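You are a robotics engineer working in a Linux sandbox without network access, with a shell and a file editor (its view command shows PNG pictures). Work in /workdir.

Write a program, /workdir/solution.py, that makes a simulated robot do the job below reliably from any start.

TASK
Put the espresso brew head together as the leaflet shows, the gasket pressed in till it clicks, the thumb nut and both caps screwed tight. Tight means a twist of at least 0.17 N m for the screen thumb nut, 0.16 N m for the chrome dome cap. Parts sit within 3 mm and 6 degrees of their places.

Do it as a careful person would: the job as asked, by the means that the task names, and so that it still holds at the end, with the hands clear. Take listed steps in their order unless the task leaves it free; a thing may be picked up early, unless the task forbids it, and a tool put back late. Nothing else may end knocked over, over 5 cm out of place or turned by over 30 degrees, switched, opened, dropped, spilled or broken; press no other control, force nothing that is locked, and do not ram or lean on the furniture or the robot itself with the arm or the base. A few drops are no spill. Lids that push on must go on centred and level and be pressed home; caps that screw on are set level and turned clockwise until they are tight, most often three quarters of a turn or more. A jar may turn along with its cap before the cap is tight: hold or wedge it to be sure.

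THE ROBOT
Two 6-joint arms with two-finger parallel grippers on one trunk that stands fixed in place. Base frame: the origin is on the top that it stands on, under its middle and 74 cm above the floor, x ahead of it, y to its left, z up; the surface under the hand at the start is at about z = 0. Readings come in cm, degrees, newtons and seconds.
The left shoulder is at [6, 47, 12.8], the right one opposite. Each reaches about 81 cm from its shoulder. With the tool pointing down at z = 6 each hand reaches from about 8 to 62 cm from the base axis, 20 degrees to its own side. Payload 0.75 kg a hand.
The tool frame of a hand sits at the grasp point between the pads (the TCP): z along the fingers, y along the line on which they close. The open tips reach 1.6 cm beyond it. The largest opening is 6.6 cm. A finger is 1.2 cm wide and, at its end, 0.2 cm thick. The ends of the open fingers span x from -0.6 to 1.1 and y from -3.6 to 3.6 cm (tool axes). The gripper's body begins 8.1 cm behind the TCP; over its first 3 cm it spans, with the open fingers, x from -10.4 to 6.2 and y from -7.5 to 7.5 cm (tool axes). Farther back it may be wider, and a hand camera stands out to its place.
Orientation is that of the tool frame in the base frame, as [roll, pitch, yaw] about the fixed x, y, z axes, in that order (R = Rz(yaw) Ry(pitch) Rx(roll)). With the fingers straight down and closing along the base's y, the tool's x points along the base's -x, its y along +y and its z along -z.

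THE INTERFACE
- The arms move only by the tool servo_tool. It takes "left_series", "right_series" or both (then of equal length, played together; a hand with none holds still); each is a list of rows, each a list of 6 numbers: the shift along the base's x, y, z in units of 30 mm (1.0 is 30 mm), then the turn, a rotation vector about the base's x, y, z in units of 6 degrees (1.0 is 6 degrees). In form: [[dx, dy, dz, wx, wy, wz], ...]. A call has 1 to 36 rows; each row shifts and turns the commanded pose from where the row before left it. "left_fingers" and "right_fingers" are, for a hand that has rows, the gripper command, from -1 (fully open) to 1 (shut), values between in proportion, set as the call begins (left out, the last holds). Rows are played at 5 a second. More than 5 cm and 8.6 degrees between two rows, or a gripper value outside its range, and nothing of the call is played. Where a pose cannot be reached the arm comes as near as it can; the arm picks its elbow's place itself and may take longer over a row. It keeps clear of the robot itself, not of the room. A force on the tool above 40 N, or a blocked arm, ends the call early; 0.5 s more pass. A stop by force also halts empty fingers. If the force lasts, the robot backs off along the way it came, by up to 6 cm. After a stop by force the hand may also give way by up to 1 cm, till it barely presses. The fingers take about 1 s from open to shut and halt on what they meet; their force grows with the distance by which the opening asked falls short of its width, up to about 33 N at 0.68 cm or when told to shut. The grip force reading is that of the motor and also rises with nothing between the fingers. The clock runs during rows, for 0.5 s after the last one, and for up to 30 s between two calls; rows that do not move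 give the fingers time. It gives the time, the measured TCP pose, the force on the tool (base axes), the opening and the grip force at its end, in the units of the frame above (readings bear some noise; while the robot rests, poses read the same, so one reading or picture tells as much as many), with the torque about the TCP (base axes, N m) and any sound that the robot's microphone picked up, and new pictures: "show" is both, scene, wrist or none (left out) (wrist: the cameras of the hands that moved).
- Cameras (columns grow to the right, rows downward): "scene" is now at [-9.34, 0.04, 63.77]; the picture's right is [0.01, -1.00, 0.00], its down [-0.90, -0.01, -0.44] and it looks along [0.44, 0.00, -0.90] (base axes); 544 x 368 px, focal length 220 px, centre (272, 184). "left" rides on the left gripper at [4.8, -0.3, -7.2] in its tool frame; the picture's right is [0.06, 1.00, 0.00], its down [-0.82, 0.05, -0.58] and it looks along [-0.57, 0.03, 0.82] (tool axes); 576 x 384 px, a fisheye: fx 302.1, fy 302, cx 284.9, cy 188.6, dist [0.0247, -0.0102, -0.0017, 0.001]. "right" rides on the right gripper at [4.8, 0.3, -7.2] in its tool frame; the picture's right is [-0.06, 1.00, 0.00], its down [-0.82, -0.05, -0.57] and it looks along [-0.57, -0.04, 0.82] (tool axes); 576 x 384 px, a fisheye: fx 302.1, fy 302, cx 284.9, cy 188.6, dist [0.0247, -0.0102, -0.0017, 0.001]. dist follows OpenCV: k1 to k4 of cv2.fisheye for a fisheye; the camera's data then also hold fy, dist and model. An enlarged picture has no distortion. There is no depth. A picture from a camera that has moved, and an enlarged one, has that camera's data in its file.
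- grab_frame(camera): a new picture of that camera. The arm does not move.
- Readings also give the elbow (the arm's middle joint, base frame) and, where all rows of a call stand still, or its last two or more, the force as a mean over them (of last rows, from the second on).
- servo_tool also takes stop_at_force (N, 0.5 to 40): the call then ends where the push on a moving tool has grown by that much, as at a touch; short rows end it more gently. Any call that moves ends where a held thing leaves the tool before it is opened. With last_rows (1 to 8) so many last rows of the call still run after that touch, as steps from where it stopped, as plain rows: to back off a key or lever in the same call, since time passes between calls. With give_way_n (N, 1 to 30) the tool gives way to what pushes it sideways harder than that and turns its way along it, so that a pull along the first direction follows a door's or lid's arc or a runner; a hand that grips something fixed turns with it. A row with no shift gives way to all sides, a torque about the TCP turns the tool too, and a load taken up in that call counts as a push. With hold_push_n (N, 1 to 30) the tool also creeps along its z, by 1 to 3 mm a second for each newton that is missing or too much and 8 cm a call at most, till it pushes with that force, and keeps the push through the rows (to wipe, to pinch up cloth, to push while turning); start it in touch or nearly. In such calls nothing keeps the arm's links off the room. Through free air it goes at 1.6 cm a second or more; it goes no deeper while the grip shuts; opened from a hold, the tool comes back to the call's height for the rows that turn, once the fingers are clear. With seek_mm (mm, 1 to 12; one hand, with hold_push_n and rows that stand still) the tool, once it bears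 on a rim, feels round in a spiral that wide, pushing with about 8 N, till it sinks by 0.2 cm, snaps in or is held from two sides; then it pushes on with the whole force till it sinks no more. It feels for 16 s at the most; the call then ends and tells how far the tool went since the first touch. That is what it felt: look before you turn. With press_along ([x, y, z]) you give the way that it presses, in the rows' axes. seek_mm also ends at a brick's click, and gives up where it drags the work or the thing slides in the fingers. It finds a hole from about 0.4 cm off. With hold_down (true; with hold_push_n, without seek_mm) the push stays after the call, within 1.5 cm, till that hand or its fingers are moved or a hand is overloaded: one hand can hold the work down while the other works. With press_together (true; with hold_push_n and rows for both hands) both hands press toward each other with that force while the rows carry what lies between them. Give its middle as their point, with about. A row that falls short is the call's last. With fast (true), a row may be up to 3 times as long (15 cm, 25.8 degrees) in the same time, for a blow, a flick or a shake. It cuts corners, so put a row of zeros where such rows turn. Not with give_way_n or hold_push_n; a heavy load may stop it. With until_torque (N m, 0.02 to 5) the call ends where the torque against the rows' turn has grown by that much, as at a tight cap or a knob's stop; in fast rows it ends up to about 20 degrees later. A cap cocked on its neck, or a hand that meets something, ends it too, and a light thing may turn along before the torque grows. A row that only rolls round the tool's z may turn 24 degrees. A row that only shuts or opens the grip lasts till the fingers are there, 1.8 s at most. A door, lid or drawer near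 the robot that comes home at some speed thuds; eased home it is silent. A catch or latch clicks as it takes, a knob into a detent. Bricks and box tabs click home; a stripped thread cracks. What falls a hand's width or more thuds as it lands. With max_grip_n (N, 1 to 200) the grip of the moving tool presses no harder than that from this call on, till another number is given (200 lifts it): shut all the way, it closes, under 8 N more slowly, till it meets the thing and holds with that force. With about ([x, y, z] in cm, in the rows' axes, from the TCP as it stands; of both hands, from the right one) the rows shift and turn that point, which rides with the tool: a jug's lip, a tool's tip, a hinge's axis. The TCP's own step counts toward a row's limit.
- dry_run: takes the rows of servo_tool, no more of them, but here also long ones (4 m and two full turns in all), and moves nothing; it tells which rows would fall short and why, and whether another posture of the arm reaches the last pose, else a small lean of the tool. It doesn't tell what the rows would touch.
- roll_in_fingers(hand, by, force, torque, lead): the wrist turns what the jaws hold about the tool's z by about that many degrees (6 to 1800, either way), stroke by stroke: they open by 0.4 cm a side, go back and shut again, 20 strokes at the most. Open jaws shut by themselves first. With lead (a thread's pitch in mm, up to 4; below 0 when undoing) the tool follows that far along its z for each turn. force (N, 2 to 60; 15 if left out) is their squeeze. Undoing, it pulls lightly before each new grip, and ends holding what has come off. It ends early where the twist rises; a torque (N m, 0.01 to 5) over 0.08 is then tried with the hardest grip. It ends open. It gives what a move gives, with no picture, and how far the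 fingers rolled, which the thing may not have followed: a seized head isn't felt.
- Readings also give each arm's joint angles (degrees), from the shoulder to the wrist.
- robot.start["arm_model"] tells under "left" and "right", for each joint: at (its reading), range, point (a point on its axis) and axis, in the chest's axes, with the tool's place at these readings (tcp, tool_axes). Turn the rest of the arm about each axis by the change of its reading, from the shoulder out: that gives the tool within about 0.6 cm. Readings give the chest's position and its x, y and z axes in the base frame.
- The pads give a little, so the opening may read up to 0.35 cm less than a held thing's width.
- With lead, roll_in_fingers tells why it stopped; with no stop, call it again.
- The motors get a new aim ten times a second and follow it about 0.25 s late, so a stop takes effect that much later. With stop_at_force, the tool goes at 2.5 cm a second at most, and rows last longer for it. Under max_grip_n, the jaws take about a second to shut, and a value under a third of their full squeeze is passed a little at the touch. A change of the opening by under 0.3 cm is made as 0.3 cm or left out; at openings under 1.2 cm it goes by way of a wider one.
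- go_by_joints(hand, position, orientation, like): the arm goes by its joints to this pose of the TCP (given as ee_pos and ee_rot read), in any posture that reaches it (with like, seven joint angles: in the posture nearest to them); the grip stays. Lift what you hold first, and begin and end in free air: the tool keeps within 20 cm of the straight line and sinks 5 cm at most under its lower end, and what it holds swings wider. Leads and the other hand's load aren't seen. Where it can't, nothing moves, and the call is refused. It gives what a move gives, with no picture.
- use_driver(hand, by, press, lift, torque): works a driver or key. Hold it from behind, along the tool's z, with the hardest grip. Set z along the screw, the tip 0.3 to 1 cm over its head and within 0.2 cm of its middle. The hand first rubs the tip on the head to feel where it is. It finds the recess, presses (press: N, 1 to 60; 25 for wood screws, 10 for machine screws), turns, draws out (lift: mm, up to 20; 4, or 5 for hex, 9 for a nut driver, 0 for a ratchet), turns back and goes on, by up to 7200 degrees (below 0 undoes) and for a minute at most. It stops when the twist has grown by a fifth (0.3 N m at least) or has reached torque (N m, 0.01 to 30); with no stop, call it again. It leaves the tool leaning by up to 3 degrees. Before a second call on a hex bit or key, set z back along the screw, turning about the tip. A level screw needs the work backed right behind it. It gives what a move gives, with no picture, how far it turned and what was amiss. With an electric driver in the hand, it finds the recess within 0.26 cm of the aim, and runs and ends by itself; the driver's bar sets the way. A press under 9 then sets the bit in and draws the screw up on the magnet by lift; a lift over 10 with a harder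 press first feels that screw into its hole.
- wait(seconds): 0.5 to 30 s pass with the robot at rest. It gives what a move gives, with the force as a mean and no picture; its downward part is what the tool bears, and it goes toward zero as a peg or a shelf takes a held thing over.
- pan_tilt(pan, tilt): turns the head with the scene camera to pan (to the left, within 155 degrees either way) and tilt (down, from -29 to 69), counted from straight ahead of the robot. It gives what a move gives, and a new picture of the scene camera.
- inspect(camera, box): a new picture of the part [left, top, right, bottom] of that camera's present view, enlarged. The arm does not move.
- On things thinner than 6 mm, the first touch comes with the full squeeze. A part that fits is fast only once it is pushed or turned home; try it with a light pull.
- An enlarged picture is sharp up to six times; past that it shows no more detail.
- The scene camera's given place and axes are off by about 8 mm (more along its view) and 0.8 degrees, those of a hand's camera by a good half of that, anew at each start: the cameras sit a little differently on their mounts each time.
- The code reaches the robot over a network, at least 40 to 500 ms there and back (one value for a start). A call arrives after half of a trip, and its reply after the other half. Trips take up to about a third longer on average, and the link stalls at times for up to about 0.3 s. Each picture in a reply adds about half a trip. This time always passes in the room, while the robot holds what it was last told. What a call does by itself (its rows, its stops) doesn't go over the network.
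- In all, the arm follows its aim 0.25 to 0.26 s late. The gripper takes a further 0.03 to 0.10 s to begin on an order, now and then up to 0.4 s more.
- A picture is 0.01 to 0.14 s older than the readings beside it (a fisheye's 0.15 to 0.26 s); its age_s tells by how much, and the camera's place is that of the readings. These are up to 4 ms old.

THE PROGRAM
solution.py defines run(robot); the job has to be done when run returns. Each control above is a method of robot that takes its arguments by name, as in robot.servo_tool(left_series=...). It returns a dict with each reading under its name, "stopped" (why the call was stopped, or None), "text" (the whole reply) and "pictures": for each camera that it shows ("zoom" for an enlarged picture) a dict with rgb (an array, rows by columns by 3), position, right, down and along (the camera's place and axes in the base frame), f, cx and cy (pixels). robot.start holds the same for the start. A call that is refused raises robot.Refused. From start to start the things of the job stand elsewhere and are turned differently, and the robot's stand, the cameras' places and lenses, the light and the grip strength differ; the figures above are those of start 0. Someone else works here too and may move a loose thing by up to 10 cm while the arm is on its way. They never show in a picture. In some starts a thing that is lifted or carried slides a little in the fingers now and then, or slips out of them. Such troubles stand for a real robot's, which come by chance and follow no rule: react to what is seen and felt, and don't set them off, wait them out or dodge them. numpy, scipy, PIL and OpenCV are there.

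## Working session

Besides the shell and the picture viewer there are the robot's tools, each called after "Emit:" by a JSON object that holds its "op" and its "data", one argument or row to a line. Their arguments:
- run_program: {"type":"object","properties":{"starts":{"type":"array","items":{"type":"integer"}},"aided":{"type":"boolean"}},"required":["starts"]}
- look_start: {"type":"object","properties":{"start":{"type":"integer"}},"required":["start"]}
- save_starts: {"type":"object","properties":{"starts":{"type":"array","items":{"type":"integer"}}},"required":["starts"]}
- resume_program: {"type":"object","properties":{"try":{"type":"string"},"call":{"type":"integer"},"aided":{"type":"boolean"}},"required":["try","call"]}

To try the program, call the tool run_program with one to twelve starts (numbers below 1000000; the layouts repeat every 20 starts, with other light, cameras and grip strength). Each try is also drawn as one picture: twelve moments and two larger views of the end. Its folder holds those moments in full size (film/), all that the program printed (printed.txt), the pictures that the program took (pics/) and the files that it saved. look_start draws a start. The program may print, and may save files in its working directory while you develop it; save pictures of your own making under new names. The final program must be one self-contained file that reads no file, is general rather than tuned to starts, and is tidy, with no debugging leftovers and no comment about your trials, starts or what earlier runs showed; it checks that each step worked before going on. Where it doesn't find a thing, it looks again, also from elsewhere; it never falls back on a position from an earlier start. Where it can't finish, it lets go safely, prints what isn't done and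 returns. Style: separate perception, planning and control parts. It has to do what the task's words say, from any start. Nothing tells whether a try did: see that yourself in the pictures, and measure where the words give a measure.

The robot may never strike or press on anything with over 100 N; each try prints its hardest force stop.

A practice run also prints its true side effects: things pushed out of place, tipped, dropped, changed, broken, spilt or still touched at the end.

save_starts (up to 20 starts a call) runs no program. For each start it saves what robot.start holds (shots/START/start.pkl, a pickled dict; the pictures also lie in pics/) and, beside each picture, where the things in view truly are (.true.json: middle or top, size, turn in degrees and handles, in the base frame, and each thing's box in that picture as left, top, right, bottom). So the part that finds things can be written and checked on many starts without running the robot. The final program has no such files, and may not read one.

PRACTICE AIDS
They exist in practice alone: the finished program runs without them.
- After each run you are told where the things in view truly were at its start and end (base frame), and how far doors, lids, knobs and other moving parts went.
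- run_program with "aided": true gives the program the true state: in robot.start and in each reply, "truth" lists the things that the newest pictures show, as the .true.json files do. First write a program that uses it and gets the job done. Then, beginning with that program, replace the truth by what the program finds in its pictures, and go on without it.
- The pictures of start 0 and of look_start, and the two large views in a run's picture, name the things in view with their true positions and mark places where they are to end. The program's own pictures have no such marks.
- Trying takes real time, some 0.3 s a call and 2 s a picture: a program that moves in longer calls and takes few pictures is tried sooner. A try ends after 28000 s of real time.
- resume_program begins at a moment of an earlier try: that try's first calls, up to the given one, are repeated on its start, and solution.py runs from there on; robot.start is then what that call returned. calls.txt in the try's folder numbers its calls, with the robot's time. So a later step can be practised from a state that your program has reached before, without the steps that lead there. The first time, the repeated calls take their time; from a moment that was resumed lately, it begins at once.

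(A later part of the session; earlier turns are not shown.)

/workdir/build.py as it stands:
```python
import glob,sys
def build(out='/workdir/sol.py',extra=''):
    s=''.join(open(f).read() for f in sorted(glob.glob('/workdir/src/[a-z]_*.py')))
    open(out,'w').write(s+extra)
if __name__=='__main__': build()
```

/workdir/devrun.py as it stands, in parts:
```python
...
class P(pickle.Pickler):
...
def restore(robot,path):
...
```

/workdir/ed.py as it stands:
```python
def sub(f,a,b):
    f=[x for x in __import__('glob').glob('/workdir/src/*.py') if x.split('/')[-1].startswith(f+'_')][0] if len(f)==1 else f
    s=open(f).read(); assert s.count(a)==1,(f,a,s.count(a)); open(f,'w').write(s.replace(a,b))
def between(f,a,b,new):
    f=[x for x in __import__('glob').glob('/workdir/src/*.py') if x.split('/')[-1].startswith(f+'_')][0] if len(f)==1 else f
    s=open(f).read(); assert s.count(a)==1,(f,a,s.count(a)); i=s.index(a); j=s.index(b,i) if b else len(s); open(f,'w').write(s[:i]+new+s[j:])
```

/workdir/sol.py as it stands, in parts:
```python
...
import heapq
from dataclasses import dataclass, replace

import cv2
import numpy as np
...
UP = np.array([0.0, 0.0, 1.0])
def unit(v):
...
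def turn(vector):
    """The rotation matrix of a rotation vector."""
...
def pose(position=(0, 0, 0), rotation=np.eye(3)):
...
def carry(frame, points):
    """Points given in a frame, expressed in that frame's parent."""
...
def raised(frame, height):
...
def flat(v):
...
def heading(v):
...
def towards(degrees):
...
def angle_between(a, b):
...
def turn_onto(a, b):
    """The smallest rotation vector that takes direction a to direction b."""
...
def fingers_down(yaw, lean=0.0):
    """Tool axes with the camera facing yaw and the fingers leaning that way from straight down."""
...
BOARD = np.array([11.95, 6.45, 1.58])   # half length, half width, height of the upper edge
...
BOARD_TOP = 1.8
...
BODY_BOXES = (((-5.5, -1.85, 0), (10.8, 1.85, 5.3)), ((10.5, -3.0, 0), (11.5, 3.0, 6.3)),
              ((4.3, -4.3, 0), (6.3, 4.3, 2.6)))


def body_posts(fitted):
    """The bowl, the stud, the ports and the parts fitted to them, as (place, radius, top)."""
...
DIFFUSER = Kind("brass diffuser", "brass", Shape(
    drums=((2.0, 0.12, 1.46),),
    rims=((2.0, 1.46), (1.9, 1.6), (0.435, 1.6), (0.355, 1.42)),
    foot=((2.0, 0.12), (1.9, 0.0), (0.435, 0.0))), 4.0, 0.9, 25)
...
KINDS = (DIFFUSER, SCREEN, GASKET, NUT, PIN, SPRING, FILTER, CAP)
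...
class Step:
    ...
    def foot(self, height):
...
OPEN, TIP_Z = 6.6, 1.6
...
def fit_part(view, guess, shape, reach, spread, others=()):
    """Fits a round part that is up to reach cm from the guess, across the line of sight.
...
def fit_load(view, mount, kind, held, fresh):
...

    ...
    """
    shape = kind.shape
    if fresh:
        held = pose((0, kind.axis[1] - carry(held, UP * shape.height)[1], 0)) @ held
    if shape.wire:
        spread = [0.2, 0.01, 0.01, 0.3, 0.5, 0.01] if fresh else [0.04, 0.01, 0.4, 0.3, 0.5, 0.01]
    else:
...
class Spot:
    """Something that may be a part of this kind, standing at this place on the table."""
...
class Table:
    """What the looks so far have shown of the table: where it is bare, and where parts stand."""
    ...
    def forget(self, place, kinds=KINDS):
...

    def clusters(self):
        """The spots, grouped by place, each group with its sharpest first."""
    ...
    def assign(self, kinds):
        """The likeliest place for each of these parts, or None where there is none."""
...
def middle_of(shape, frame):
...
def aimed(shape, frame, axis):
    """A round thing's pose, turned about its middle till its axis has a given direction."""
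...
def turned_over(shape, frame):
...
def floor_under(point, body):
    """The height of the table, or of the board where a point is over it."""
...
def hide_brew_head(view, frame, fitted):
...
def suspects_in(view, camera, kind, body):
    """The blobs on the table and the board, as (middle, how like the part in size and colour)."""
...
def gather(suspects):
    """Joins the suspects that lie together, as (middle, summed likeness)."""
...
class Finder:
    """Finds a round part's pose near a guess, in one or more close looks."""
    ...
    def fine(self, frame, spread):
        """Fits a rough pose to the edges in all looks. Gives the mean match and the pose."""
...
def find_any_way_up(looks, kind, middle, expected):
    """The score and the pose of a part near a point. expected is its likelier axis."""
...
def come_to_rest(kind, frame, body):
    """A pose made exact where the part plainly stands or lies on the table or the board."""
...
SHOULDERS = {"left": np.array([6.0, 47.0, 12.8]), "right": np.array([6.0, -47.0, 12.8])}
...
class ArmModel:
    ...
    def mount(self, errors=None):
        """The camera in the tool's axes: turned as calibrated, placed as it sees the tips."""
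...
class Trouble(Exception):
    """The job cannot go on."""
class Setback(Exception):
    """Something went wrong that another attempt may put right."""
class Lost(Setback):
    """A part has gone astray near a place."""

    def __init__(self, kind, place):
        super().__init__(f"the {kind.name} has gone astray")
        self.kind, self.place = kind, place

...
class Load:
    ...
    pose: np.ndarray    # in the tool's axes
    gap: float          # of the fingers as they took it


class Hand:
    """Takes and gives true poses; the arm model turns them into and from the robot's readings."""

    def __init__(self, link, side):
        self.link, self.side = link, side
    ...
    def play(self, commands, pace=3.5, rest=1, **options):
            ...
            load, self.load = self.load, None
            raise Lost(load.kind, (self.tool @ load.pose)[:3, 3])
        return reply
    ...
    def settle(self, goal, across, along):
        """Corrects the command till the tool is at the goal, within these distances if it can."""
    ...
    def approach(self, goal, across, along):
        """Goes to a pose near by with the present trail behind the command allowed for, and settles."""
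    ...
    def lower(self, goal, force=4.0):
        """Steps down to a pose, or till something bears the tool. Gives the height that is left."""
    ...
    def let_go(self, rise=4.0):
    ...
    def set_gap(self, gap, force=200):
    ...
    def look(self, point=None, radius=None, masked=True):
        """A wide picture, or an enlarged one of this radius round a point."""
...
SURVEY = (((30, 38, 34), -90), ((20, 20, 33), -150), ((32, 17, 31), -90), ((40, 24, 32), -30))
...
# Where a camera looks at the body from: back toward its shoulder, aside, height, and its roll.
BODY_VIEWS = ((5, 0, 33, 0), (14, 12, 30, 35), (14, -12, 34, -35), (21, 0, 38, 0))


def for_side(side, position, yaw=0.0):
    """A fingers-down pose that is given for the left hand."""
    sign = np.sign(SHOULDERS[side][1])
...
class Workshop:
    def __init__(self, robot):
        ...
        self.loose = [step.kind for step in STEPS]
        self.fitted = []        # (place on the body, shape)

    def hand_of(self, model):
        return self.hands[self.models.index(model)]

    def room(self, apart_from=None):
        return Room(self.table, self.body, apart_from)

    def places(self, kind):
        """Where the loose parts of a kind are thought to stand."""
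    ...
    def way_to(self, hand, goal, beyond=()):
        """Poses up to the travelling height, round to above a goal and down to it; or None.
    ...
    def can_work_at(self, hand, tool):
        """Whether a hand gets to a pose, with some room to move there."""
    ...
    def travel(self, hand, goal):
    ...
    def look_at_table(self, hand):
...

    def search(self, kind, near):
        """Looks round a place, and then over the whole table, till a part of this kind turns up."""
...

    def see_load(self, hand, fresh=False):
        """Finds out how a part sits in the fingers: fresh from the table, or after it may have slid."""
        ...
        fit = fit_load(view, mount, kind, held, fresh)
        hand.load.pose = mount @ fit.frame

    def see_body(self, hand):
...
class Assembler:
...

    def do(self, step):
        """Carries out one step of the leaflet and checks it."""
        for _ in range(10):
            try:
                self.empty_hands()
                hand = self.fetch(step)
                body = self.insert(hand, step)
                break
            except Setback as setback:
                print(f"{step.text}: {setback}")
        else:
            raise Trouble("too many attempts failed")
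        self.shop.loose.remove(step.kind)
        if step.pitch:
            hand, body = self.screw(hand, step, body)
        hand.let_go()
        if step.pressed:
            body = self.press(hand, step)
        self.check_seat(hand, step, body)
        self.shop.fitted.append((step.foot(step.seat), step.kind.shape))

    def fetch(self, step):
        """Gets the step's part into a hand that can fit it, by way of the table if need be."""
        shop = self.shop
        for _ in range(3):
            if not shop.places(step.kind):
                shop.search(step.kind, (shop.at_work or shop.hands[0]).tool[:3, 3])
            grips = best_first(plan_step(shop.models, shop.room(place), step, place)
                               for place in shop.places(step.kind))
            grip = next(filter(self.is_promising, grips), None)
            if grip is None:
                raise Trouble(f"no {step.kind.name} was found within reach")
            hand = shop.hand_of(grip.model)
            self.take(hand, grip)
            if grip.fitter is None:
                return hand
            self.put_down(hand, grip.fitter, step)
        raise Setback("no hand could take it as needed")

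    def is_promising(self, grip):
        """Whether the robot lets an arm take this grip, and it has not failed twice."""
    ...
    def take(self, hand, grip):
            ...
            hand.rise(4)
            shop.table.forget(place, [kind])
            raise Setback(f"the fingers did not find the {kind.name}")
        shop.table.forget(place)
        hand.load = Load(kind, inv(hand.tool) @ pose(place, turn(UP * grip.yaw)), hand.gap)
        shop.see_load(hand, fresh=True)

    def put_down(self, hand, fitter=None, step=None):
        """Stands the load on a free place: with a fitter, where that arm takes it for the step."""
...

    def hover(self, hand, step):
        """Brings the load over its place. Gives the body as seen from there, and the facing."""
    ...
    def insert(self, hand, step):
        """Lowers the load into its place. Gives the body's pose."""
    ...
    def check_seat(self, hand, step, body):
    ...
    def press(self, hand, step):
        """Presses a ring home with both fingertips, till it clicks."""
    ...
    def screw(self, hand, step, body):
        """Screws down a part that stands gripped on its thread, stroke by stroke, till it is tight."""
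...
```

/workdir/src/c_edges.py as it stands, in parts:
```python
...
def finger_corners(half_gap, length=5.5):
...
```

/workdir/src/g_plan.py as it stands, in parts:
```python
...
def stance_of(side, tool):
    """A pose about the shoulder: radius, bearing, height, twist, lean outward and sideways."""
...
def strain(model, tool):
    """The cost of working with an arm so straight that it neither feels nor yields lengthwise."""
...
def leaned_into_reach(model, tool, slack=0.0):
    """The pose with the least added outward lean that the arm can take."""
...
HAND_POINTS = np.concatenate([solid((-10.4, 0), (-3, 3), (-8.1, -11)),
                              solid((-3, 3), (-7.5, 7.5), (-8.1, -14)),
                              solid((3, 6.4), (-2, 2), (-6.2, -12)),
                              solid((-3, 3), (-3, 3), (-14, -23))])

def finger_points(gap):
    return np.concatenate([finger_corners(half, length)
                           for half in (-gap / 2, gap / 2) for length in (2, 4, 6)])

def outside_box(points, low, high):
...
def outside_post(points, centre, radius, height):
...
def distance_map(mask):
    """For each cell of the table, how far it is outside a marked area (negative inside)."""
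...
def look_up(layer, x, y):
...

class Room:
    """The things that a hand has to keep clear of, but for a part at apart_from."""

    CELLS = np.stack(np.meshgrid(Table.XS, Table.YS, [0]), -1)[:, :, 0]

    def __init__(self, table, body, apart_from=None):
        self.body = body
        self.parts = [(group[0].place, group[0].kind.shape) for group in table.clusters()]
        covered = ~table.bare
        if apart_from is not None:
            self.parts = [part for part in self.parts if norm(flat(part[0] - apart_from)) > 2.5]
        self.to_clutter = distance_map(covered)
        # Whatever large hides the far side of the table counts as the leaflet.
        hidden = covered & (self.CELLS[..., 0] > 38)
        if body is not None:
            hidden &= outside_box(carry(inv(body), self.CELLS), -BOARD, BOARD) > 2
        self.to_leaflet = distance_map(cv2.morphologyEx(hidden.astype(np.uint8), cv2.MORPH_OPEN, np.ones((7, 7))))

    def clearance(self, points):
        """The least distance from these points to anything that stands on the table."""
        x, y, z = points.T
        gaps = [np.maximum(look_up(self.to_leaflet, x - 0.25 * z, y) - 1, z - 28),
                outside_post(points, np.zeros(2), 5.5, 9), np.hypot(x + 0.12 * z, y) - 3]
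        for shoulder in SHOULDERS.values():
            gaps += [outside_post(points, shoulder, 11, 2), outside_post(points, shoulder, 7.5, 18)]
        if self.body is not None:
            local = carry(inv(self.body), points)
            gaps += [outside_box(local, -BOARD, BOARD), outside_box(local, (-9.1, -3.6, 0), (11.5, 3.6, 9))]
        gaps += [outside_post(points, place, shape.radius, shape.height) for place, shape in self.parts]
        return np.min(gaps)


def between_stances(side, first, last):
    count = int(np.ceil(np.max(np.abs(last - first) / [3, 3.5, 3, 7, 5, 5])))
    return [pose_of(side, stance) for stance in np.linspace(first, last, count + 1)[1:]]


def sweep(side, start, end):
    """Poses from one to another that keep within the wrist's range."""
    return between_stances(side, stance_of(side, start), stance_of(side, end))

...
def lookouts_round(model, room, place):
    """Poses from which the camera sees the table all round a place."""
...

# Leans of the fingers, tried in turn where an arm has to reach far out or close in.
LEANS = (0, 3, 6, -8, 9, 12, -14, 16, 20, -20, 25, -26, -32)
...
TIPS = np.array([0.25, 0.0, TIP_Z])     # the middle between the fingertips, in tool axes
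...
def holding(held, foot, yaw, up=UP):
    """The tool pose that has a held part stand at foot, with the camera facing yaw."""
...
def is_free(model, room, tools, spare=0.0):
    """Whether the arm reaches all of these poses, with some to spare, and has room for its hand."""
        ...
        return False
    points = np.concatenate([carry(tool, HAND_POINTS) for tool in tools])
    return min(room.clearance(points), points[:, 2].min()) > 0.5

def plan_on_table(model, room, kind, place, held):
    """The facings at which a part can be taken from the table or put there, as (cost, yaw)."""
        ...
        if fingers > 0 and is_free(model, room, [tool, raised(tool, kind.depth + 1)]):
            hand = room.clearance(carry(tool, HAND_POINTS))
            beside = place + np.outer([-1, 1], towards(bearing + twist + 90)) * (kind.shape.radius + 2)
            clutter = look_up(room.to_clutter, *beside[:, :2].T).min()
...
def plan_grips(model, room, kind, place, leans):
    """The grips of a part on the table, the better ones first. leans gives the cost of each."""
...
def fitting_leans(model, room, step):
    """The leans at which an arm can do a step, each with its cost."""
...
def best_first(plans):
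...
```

```bash
cd /workdir; cat > /tmp/e.py <<'EOF'
from ed import *
# ---- perception
sub('d','''    shape = kind.shape
    if fresh:
        held = pose((0, kind.axis[1] - carry(held, UP * shape.height)[1], 0)) @ held
    if shape.wire:''','''    shape = kind.shape
    if fresh:       # the fingers have centred it
        held = pose((0, kind.axis[1] - carry(held, UP * shape.height)[1], 0)) @ held
    if shape.wire:''')
sub('d','''    def clusters(self):''','''    def clear(self, place, radius):
        """Notes that a part has been taken from this place."""
        self.forget(place)
        self.bare |= np.hypot(self.XS - place[0], self.YS[:, None] - place[1]) < radius + 1

    def bareness(self, place):
        """How much of the table close round a place has been seen bare."""
        near = np.hypot(self.XS - place[0], self.YS[:, None] - place[1]) < 1.6
        return self.bare[near].sum() / max(near.sum(), 1)

    def clusters(self):''')
# ---- planning
sub('g','''def finger_points(gap):
    return np.concatenate([finger_corners(half, length)
                           for half in (-gap / 2, gap / 2) for length in (2, 4, 6)])''','''def finger_points(gap):
    return np.concatenate([finger_corners(half, length)
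                           for half in (-gap / 2, gap / 2) for length in (1, 2, 3, 4, 6)])''')
between('g','class Room:','def between_stances','''class Room:
    """The things that a hand has to keep clear of, but for a part at apart_from."""

    CELLS = np.stack(np.meshgrid(Table.XS, Table.YS, [0]), -1)[:, :, 0]

    def __init__(self, table, body, fitted, apart_from=None):
        self.body, self.fitted = body, fitted
        self.parts = [(group[0].place, group[0].kind.shape) for group in table.clusters()
                      if apart_from is None or norm(flat(group[0].place - apart_from)) > 2.5]
        self.to_clutter = distance_map(~table.bare)
        # Whatever large hides the far side of the table counts as the leaflet.
        hidden = ~table.bare & (self.CELLS[..., 0] > 38)
        if body is not None:
            hidden &= outside_box(carry(inv(body), self.CELLS), -BOARD, BOARD) > 2
        large = cv2.morphologyEx(hidden.astype(np.uint8), cv2.MORPH_OPEN, np.ones((7, 7)))
        self.to_leaflet = distance_map(large)

    def to_brew_head(self, points):
        local = carry(inv(self.body), points)
        return np.min([*(outside_box(local, *box) for box in BODY_BOXES),
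                       *(outside_post(local, *post) for post in body_posts(self.fitted))])

    def clearance(self, points, closely=False):
        """The least distance from these points to anything that stands on the table.

        Unless told to reckon closely, it takes the brew head for one block.
        """
        x, y, z = points.T
        gaps = [np.maximum(look_up(self.to_leaflet, x - 0.25 * z, y) - 1, z - 28),
                outside_post(points, np.zeros(2), 5.5, 9), np.hypot(x + 0.12 * z, y) - 3]
        for shoulder in SHOULDERS.values():
            gaps += [outside_post(points, shoulder, 11, 2), outside_post(points, shoulder, 7.5, 18)]
        gaps += [outside_post(points, place, shape.radius, shape.height) for place, shape in self.parts]
        if self.body is not None:
            local = carry(inv(self.body), points)
            gaps.append(outside_box(local, -BOARD, (*BOARD[:2], BOARD_TOP)))
            gaps.append(self.to_brew_head(points) if closely else outside_box(local, *HEAD_BLOCK))
        return min(np.min(gap) for gap in gaps)

    def headroom(self, points):
        """The clearance, also from the table and from anything low and unknown on it."""
        x, y, z = points.T
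        over_clutter = np.maximum(look_up(self.to_clutter, x, y) - 0.5, z - 2.0)
        return min(self.clearance(points), z.min(), over_clutter.min())


''')
sub('b','''              ((4.3, -4.3, 0), (6.3, 4.3, 2.6)))
''','''              ((4.3, -4.3, 0), (6.3, 4.3, 2.6)))
HEAD_BLOCK = ((-9.1, -3.6, 0), (11.5, 3.6, 9))
''')
sub('g','''    points = np.concatenate([carry(tool, HAND_POINTS) for tool in tools])
    return min(room.clearance(points), points[:, 2].min()) > 0.5''','''    return room.headroom(np.concatenate([carry(tool, HAND_POINTS) for tool in tools])) > 0.5''')
sub('g','''            hand = room.clearance(carry(tool, HAND_POINTS))
            beside''','''            hand = room.headroom(carry(tool, HAND_POINTS))
            beside''')
sub('g','''# Leans of the fingers, tried''','''def close_lookouts(model, room, point):
    """Up to three poses for close looks at a point from different sides, past the brew head."""
    bearing, options = heading(point - SHOULDERS[model.side]), []
    for twist in (0, 100, -100, 50, -50, 150, -150):
        for height in (8, 11, 14):
            tool = pose(point + UP * height - 1.5 * towards(bearing + twist), fingers_down(bearing + twist))
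            tool = leaned_into_reach(model, tool)
            if is_free(model, room, [tool]) and room.clearance(carry(tool, finger_points(OPEN))) > 1:
                sight = np.linspace(point, (tool @ model.mount())[:3, 3], 20)[2:]
                options.append((room.to_brew_head(sight) < 0.5, tool))
                break
    return [tool for _, tool in sorted(options, key=lambda option: option[0])[:3]]


# Leans of the fingers, tried''')
open('/workdir/src/g_plan.py','a').write('''

# How a part can rest on the table. One grip turns it by a quarter turn at most.
UPRIGHT, LYING, UPSIDE_DOWN = range(3)


def posture_of(frame):
    return int(round(angle_between(frame[:3, 2], UP) / 90))


def resting(shape, held, posture):
    """The frame, in the tool's axes, in which a held part is upright once it rests in a posture."""
    if posture != LYING:
        return held if posture == UPRIGHT else turned_over(shape, held)
    up = unit(np.cross(held[:3, 2], np.cross([1e-3, 0, -1], held[:3, 2])))
    return pose(middle_of(shape, held) - up * shape.radius, turn(turn_onto(-UP, up)) @ fingers_down(0).T)


def ground_clearance(rest, width):
    """How far the hand is off the table as it puts a part down; below 0 if the fingers touch."""
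    hand, fingers = (carry(inv(rest), points)[:, 2].min() for points in (HAND_POINTS, finger_points(width)))
    return hand if fingers > 0.05 else -1.0


@dataclass
class Rescue:
    """How an arm is to take a part that has gone astray, and the posture to put it down in."""
    cost: float
    model: ArmModel
    kind: Kind
    frame: np.ndarray   # the part's pose
    held: np.ndarray
    width: float
    posture: int

    def tool(self, frame=None, back=0.0):
        return (self.frame if frame is None else frame) @ inv(self.held) @ pose(-UP * back)


def odd_grips(kind, frame):
    """Ways to grip a part in any pose, across its axis or from end to end.

    Each is (cost, the part's pose with y along the grip where it can be, the tool's pose, width).
    """
    shape, axis = kind.shape, frame[:3, 2]
    middle, level = middle_of(shape, frame), unit(np.cross(UP + [1e-4, 0, 0], axis))
    beyond = (shape.height / 2 - 0.6 * kind.depth) * (1 if axis[2] > -0.5 else -1)
    width = 2 * max(r for r, low, top in shape.drums if low <= shape.height / 2 + beyond <= top)
    spins = range(0, 360, 20) if abs(axis[2]) > 0.9 else (0, 180, 20, 160, -20, -160)
    closings = [(turn(spin * axis) @ level, width) for spin in spins]
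    closings += [(sign * axis, shape.height) for sign in (1, -1) if abs(axis[2]) < 0.6]
    for closing, width in closings:
        across = abs(closing @ axis) < 0.5
        for lean in range(-48, 57, 4) if across else (0, 12, -12, 24):
            along = turn(-lean * closing) @ unit(closing * closing[2] - UP)
            rotation = np.c_[np.cross(closing, along), closing, along]
            tips = middle + (beyond * axis + 0.3 * along if across else min(0.3, 1.3 - shape.radius) * along)
            part = pose(frame[:3, 3], np.c_[np.cross(closing, axis), closing, axis]) if across else frame
            cost = abs(lean) / 40 + 5 * abs(closing[2]) + 3 * (not across)
            yield cost, part, pose(tips - rotation @ TIPS, rotation), width


def plan_rescues(models, room, kind, frame):
    """The ways to bring a part that has gone astray nearer to upright, the better ones first."""
    shape, plans = kind.shape, []
    frames = [frame, turned_over(shape, frame)] if kind.reversible else [frame]
    for cost, part, tool, width in (grip for each in frames for grip in odd_grips(kind, each)):
        held, opened = inv(tool) @ part, finger_points(min(OPEN, width + 1.4))
        grounds = [ground_clearance(resting(shape, held, posture), width) for posture in range(3)]
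        posture = next((posture for posture in range(3) if grounds[posture] > 0.6), None)
        if posture is None or carry(tool, opened)[:, 2].min() < 0.05:
            continue
        way = [tool, tool @ pose(-2 * UP), raised(tool @ pose(-2 * UP), 3)]
        able = [model for model in models if is_free(model, room, way, spare=0.5)]
        fingers = room.clearance(np.concatenate([carry(each, opened) for each in way]), True) if able else -1
        if fingers > 0:
            hand = min(grounds[posture], room.headroom(carry(tool, HAND_POINTS)))
            clutter = look_up(room.to_clutter, *carry(tool, opened[opened[:, 2] > 0.5])[:, :2].T).min()
            cost += 8 * posture + 3 * max(0, 0.8 - fingers) + 2 * max(0, 2 - hand) + np.clip(1 - clutter, 0, 2)
            plans += [Rescue(cost + strain(model, tool), model, kind, part, held, width, posture) for model in able]
    return sorted(plans, key=lambda plan: plan.cost)
''')
# ---- control
sub('h','''    """A part has gone astray near a place."""

    def __init__(self, kind, place):
        super().__init__(f"the {kind.name} has gone astray")
        self.kind, self.place = kind, place''','''    """A part has gone astray from the pose in which it was last known."""

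    def __init__(self, kind, frame):
        super().__init__(f"the {kind.name} has gone astray")
        self.kind, self.frame = kind, frame''')
sub('h','raise Lost(load.kind, (self.tool @ load.pose)[:3, 3])','raise Lost(load.kind, self.tool @ load.pose)')
sub('h','''    gap: float          # of the fingers as they took it
''','''    gap: float          # of the fingers as they took it
    posture: int = UPRIGHT      # in which it can be put down

    @property
    def rest(self):
        return resting(self.kind.shape, self.pose, self.posture)
''')
# ---- workshop
sub('i','''        self.fitted = []        # (place on the body, shape)
''','''        self.fitted = []        # (place on the body, shape)
        self.astray = {}        # kind: the pose in which such a part was last known
        self.missed = []        # the places where a part was sought in vain
''')
sub('i','Room(self.table, self.body, apart_from)','Room(self.table, self.body, self.fitted, apart_from)')
between('i','    def search(self, kind, near):','    def see_load','''    def tour(self, near, whole_table):
        """Takes hands to look round a place, or over the whole table. Yields each as it gets there."""
        hands = sorted(self.hands, key=lambda hand: norm(SHOULDERS[hand.side] - near))
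        lookouts = [(hands[0], tool) for tool in lookouts_round(hands[0].model, self.room(), near)]
        if whole_table:
            lookouts = [(hand, for_side(hand.side, *place)) for hand in hands for place in SURVEY]
        for hand, tool in lookouts:
            if self.way_to(hand, tool) is not None:
                self.travel(hand, tool)
                hand.set_gap(OPEN)
                yield hand

    def search(self, kind, near):
        """Looks for a standing part of this kind. If there is none, it has gone astray."""
        for whole_table in (False, True):
            for hand in self.tour(near, whole_table):
                self.look_at_table(hand)
                if self.places(kind):
                    return
        raise Lost(kind, pose(near))

    def miss(self, kind, place):
        """The setback of not finding a part at its place; the second time it has gone astray."""
        again = any(norm(flat(place - other)) < 2.5 for other in self.missed)
        self.table.forget(place, [kind])
        self.missed.append(place)
        return Lost(kind, pose(place)) if again else Setback(f"the {kind.name} is not where it was seen")

    def suspects(self, kind, near, whole_table):
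        """Looks for a part that has gone astray. Gives the likeliest places of its middle."""
        others = list(self.loose)
        others.remove(kind)
        known = [place for place in self.table.assign(others) if place is not None]
        seen = []
        for hand in self.tour(near, whole_table):
            view, camera = hand.look(), hand.camera
            hide_brew_head(view, inv(camera) @ self.body, self.fitted)
            seen += suspects_in(view, camera, kind, self.body)
        rated = []
        for point, likeness in gather(seen):
            newness = 0.7 if floor_under(point, self.body) else 0.1 + self.table.bareness(point)
            taken = any(norm(flat(point - place)) < 2.0 for place in known)
            rated.append((likeness * newness * np.exp(-norm(flat(point - near)) / 25) * (0.1 if taken else 1), point))
        return [point for rating, point in sorted(rated, key=lambda each: -each[0]) if rating > 0.04][:3]

    def examine(self, kind, point):
        """The score and the pose of a part near a point, from close looks."""
        looks, room = [], self.room()
        for hand in sorted(self.hands, key=lambda hand: abs(norm(flat(point - SHOULDERS[hand.side])) - 36)):
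            for tool in close_lookouts(hand.model, room, point):
                if len(looks) < 3 and self.can_work_at(hand, tool):
                    self.travel(hand, tool)
                    hand.set_gap(OPEN)
                    looks.append((hand.look(point, 4.8), hand.camera))
            if len(looks) > 1:
                break
        return find_any_way_up(looks, kind, point, self.astray[kind][:3, 2]) if looks else (0.0, None)

    def track_down(self, kind):
        """The pose of a part that has gone astray: near by, on the brew head or anywhere else."""
        near = middle_of(kind.shape, self.astray[kind])
        on_head = [carry(self.body, site) for site in PERCHES]
        on_head = sorted((point for point in on_head if norm(flat(point - near)) < 12),
                         key=lambda point: norm(point - near))
        examined, best = [], (PLAUSIBLE, None)
        for points in (lambda: self.suspects(kind, near, False), lambda: on_head,
                       lambda: self.suspects(kind, near, True)):
            for point in points():
                failures = sum(norm(flat(point - place)) < 2.0 for place in self.missed)
                if failures < 4 and all(norm(point - other) > 1.5 for other in examined):
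                    examined.append(point)
                    best = max(best, self.examine(kind, point), key=lambda found: found[0])
                    if best[0] > CONVINCING:
                        return come_to_rest(kind, best[1], self.body)
        if best[1] is None:
            raise Trouble(f"the {kind.name} could not be found")
        return come_to_rest(kind, best[1], self.body)

    def see_part(self, hand, kind, place, reach):
        """Where a part near this place on the table stands, from a close look."""
        shape = kind.shape
        view = hand.look(place + UP * shape.height / 2, shape.radius + shape.height / 4 + reach + 0.4)
        spread = [1, 1, 0.02 if shape.wire else 0.1, 0.4, 0.4, 0.01]
        fit = fit_part(view, inv(hand.camera) @ pose(flat(place)), shape, reach, spread)
        if fit.matches[0] < 0.4:
            raise self.miss(kind, place)
        return (hand.camera @ fit.frame)[:3, 3]

    def see_stray(self, hand, kind, frame, reach):
        """The pose of a part that lies about as given, from a close look."""
        shape = kind.shape
        view = hand.look(middle_of(shape, frame), np.hypot(shape.radius, shape.height / 2) + reach + 0.5)
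        finder = Finder([(view, hand.camera)], shape, frame, reach, [0.0])
        _, rough = finder.rough([frame[:3, 2]])[0]
        return finder.fine(rough, [0.3, 0.3, 0.3, 1, 1, 0.01])[1]

''')
sub('i','''(21, 0, 38, 0))
''','''(21, 0, 38, 0))
# Where on the brew head the middle of a fallen part may come to lie.
PERCHES = ((-5.5, 0, 7), (-1.0, 0, 6.8), (2.2, 0, 8), (5.1, 0, 6.8), (8.0, 0, 8))
PLAUSIBLE, CONVINCING = 1.1, 1.3    # scores of a part that was found any way up
''')
sub('i','''        hand.load.pose = mount @ fit.frame
''','''        if fit.matches[0] > 0.3:
            hand.load.pose = mount @ fit.frame
''')
# ---- job
between('j','    def do(self, step):','    def is_promising','''    def do(self, step):
        """Carries out one step of the leaflet and checks it."""
        for _ in range(14):
            try:
                self.empty_hands()
                hand = self.fetch(step)
                body = self.insert(hand, step)
                break
            except Setback as setback:
                self.note(setback)
        else:
            raise Trouble("too many attempts failed")
        self.shop.loose.remove(step.kind)
        if step.pitch:
            hand, body = self.screw(hand, step, body)
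        hand.let_go()
        if step.pressed:
            body = self.press(hand, step)
        self.check_seat(hand, step, body)
        self.shop.fitted.append((step.foot(step.seat), step.kind.shape))

    def note(self, setback):
        print(f"Setback: {setback}.")
        if isinstance(setback, Lost):
            self.shop.astray[setback.kind] = setback.frame

    def fetch(self, step):
        """Gets the step's part into a hand that can fit it, by way of the table if need be."""
        shop = self.shop
        if step.kind in shop.astray:
            self.retrieve(step.kind)
        for _ in range(3):
            if not shop.places(step.kind):
                shop.search(step.kind, (shop.at_work or shop.hands[0]).tool[:3, 3])
            grips = best_first(plan_step(shop.models, shop.room(place), step, place)
                               for place in shop.places(step.kind))
            grip = next(filter(self.is_promising, grips), None)
            if grip is None:
                raise shop.miss(step.kind, shop.places(step.kind)[0])
            hand = shop.hand_of(grip.model)
            self.take(hand, grip)
            if grip.fitter is None:
                return hand
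            self.hand_over(hand, grip.fitter, step)
        raise Setback("no hand could take it as needed")

''')
sub('j','''            shop.table.forget(place, [kind])
            raise Setback(f"the fingers did not find the {kind.name}")
        shop.table.forget(place)
''','''            raise shop.miss(kind, place)
        shop.table.clear(place, kind.shape.radius)
''')
between('j','    def put_down(','    def hover','''    def find_room(self, model, kind, rest, suits, others=()):
        """A free place and facing to put a part down at; suits judges the pose of its rest there."""
        shop, room = self.shop, self.shop.room()
        hand = shop.hand_of(model)
        for place in free_places(room, {model, *others}, flat(hand.tool[:3, 3]))[:40:2]:
            for _, yaw in plan_on_table(model, room, kind, place, rest):
                if suits(pose(place, turn(UP * yaw))) and shop.can_work_at(hand, holding(rest, place, yaw)):
                    return place, yaw
        return None

    def put_down(self, hand, room):
        """Puts the load down at a place and facing that find_room gave."""
        shop, load = self.shop, hand.load
        if room is None:
            raise Trouble(f"there is no free place for the {load.kind.name}")
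        place, yaw = room
        shop.travel(hand, leaned_into_reach(hand.model, holding(load.rest, place + UP * 3, yaw)))
        shop.see_load(hand)
        hand.approach(holding(load.rest, place + UP * 0.8, yaw), 0.3, 0.3)
        if hand.lower(holding(load.rest, place - UP * 0.6, yaw), 3.0) > 1.2:
            shop.table.bare &= norm(Room.CELLS - place, axis=-1) > 2
            raise Setback(f"the {load.kind.name} did not get down to the table")
        if load.kind in shop.astray:
            shop.astray[load.kind] = hand.tool @ load.pose
        else:
            shop.table.add_part(load.kind, (hand.tool @ load.pose)[:3, 3])
        hand.let_go()

    def hand_over(self, hand, fitter, step):
        """Stands the load where another grip, by the fitter's arm, can take it for the step."""
        kind, room = hand.load.kind, self.shop.room()
        leans = fitting_leans(fitter, room, step)
        takes = cache(lambda *place: any(plan_grips(fitter, room, kind, np.array(place), leans)))
        self.put_down(hand, self.find_room(hand.model, kind, hand.load.rest,
                                           lambda rest: takes(*rest[:3, 3]), [fitter]))

    def empty_hands(self):
        for hand in self.shop.hands * 3:
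            if hand.load is not None:
                try:
                    self.put_down(hand, self.find_room(hand.model, hand.load.kind, hand.load.rest, lambda _: True))
                except Setback as setback:
                    self.note(setback)

    def retrieve(self, kind):
        """Finds a part that has gone astray and stands it upright on the table."""
        shop = self.shop
        for _ in range(6):
            frame = shop.track_down(kind)
            if kind.reversible and posture_of(frame) == UPSIDE_DOWN:
                frame = turned_over(kind.shape, frame)
            place, room = frame[:3, 3], shop.room(middle_of(kind.shape, frame))
            shop.table.forget(middle_of(kind.shape, frame))
            if (angle_between(frame[:3, 2], UP) < 1 and abs(place[2]) < 0.1
                    and any(any(plan_grips(model, room, kind, place, dict.fromkeys(LEANS, 0))) for model in shop.models)):
                shop.table.add_part(kind, place)
                del shop.astray[kind]
                return
            for rescue in filter(self.is_promising, plan_rescues(shop.models, room, kind, frame)[:40]):
                found = self.room_after(rescue)
                if found is not None:
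                    break
            else:
                raise Trouble(f"the {kind.name} lies where no hand can take it")
            hand = shop.hand_of(rescue.model)
            self.grab(hand, rescue)
            self.put_down(hand, found)
        raise Trouble(f"the {kind.name} could not be stood upright")

    def room_after(self, rescue):
        """Where to put a rescued part down so that it is upright, or the next grip gets it nearer."""
        shop, room = self.shop, self.shop.room()
        rest = resting(rescue.kind.shape, rescue.held, rescue.posture)

        def gets_on(frame):
            plans = plan_rescues(shop.models, room, rescue.kind, frame @ inv(rest) @ rescue.held)
            return sum(plan.posture < rescue.posture for plan in plans) > 1

        return self.find_room(rescue.model, rescue.kind, rest, lambda frame: rescue.posture == UPRIGHT or gets_on(frame))

    def grab(self, hand, rescue):
        """Takes a part that has gone astray."""
        shop, kind, frame = self.shop, rescue.kind, rescue.frame
        self.tried.append(rescue.tool())
        shop.travel(hand, raised(rescue.tool(back=2), 3))
        hand.set_gap(rescue.width + 1.4)
        frame = shop.see_stray(hand, kind, frame, 1.0)
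        hand.approach(rescue.tool(frame, back=2), 0.2, 0.3)
        frame = shop.see_stray(hand, kind, frame, 0.4)
        try:
            hand.settle(rescue.tool(frame), 0.1, 0.12)
            hand.set_gap(0, kind.force)
            if abs(hand.gap - rescue.width) > 0.45:
                raise Setback(f"the fingers did not find the {kind.name}")
        except Setback:
            shop.missed.append(middle_of(kind.shape, frame))
            hand.let_go()
            raise
        hand.load = Load(kind, inv(hand.tool) @ frame, hand.gap, rescue.posture)

''')
sub('d','''    def clear(self, place, radius):''','''    def add_part(self, kind, place):
        self.spots.append(Spot(kind, flat(place), 1.0, 25.0))

    def clear(self, place, radius):''')
sub('a','from dataclasses import dataclass, replace\n','from dataclasses import dataclass, replace\nfrom functools import cache\n')
EOF
PYTHONPATH=. python3 /tmp/e.py; python3 build.py; python3 --version
cat > y9.py <<'EOF'
from lab import *
import devrun
shop=devrun.restore(None,'runs/037_start56/ck_0.pkl'); room=shop.room()
def show(kind,frame):
    t=time.time(); P=plan_rescues(shop.models,shop.room(middle_of(kind.shape,frame)),kind,frame); t=time.time()-t
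    p=P[0] if P else None
    print(kind.name[-6:],'t%.0f d%.0f'%(angle_between(frame[:3,2],UP),heading(frame[:3,2])),'%.1fs'%t,[sum(x.posture==k for x in P) for k in range(3)],*(('cost %.1f'%p.cost,p.model.side,stance_of(p.model.side,p.tool()).round(0),'ground %.1f %.1f'%(ground_clearance(resting(kind.shape,p.held,p.posture),p.width),carry(p.tool(),HAND_POINTS)[:,2].min())) if p else ()))
for kind in KINDS:
    for axis in(-UP,towards(0),towards(90),towards(200)):
        f=aimed(kind.shape,pose((35,20,0)),axis); f=come_to_rest(kind,raised(f,(kind.shape.radius-kind.shape.height/2) if abs(axis[2])<.5 else 0),shop.body); show(kind,f)
show(DIFFUSER,pose((27.7,-6.1,1.8)))
EOF
python3 y9.py
```

```text
Python 3.13.15
ffuser t180 d45 6.8s [0, 50, 251] cost 10.0 left [ 40. -42.   2.  87.  -2. -36.] ground 1.4 2.4
ffuser t90 d0 2.1s [1, 109, 0] cost 4.4 left [ 40. -41.   3.  34. -20. -39.] ground 1.2 1.3
ffuser t90 d90 2.0s [9, 92, 0] cost 1.8 left [ 39. -42.   3. -48.  35. -39.] ground 1.9 1.8
ffuser t90 d-160 2.5s [4, 123, 0] cost 2.7 left [  39.  -45.    3. -115.   17.   36.] ground 1.2 2.4
screen t180 d45 7.0s [0, 50, 251] cost 9.6 left [ 40. -42.   2.  87.  -2. -36.] ground 1.6 2.1
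screen t90 d0 2.1s [3, 112, 0] cost 3.2 left [ 41. -42.   3.  42. -30. -27.] ground 0.9 2.6
screen t90 d90 2.6s [13, 92, 0] cost 2.0 left [ 39. -42.   3. 132.  29. -33.] ground 1.6 1.6
screen t90 d-160 2.7s [7, 128, 0] cost 3.2 left [  39.  -45.    3. -115.   17.   36.] ground 0.9 2.6
gasket t180 d45 12.9s [303, 86, 229] cost 0.0 left [ 40. -43.   2. -91.   0.  -0.] ground 8.6 8.6
gasket t90 d0 4.7s [15, 219, 0] cost 1.2 left [  39.  -44.    4. -136.   31.   31.] ground 1.9 2.2
gasket t90 d90 4.7s [13, 198, 0] cost 1.2 left [ 39. -41.   4. 131.  29. -33.] ground 1.9 2.2
gasket t90 d-160 5.0s [18, 262, 0] cost 1.2 left [ 40. -41.   4.  61. -21. -39.] ground 1.9 2.2
mb nut t180 d45 6.5s [0, 31, 270] cost 10.6 left [ 40. -41.   2.  87.  -2. -40.] ground 1.3 1.2
mb nut t90 d0 1.9s [0, 85, 0] cost 8.0 left [ 40. -43.   2.  43.  -0.   0.] ground 8.7 8.7
mb nut t90 d90 1.6s [4, 72, 0] cost 3.1 left [ 39. -42.   2. 132.  27. -30.] ground 1.0 1.6
mb nut t90 d-160 1.7s [1, 93, 0] cost 3.2 left [  39.  -45.    2. -115.   17.   36.] ground 1.0 1.6
ve pin t180 d45 6.7s [0, 52, 295] cost 9.4 left [ 40. -42.   4. -93.  -3. -56.] ground 2.7 2.4
ve pin t98 d0 1.0s [1, 41, 3] cost 3.4 left [ 41. -41.   2.  41. -24. -21.] ground 0.7 3.0
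ve pin t98 d90 0.9s [4, 37, 0] cost 2.1 left [ 38. -40.   2. 130.  23. -27.] ground 1.4 2.0
ve pin t98 d-160 1.0s [3, 38, 3] cost 2.1 left [  39.  -46.    2. -114.   15.   33.] ground 1.4 2.0
spring t180 d45 13.5s [323, 38, 285] cost 0.0 left [ 40. -43.   3. -91.   0.  -0.] ground 9.3 9.3
spring t90 d0 1.8s [6, 96, 0] cost 2.4 left [ 41. -41.   2.  41. -27. -24.] ground 1.2 2.2
spring t90 d90 1.9s [5, 81, 0] cost 2.4 left [ 39. -41.   2. 131.  24. -27.] ground 1.2 2.2
spring t90 d-160 2.1s [7, 93, 0] cost 2.4 left [  39.  -45.    2. -115.   15.   33.] ground 1.2 2.2
filter t180 d45 7.1s [0, 42, 307] cost 9.4 left [ 40. -42.   4. -93.  -3. -56.] ground 2.5 2.4
filter t90 d0 1.2s [3, 45, 0] cost 0.8 left [ 41. -41.   2.  41. -24. -21.] ground 2.1 3.0
filter t90 d90 1.1s [8, 37, 0] cost 0.8 left [ 38. -40.   2. 130.  21. -24.] ground 2.1 3.0
filter t90 d-160 1.1s [5, 44, 0] cost 1.4 left [  39.  -46.    2. -114.   13.   29.] ground 2.1 3.0
me cap t180 d45 6.9s [0, 51, 274] cost 9.6 left [ 40. -41.   3.  87.  -2. -40.] ground 1.7 2.4
me cap t90 d0 3.2s [5, 102, 0] cost 2.0 left [ 41. -42.   3.  42. -27. -24.] ground 1.5 2.9
me cap t90 d90 2.3s [16, 84, 0] cost 1.1 left [ 39. -41.   2. 131.  26. -30.] ground 2.1 2.0
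me cap t90 d-160 2.6s [9, 114, 0] cost 2.0 left [  39.  -45.    3. -115.   15.   33.] ground 1.5 2.9
ffuser t0 d0 6.7s [106, 8, 0] cost 2.9 left [ 57. -68.   4.  48.  11.  12.] ground 6.6 8.4
```

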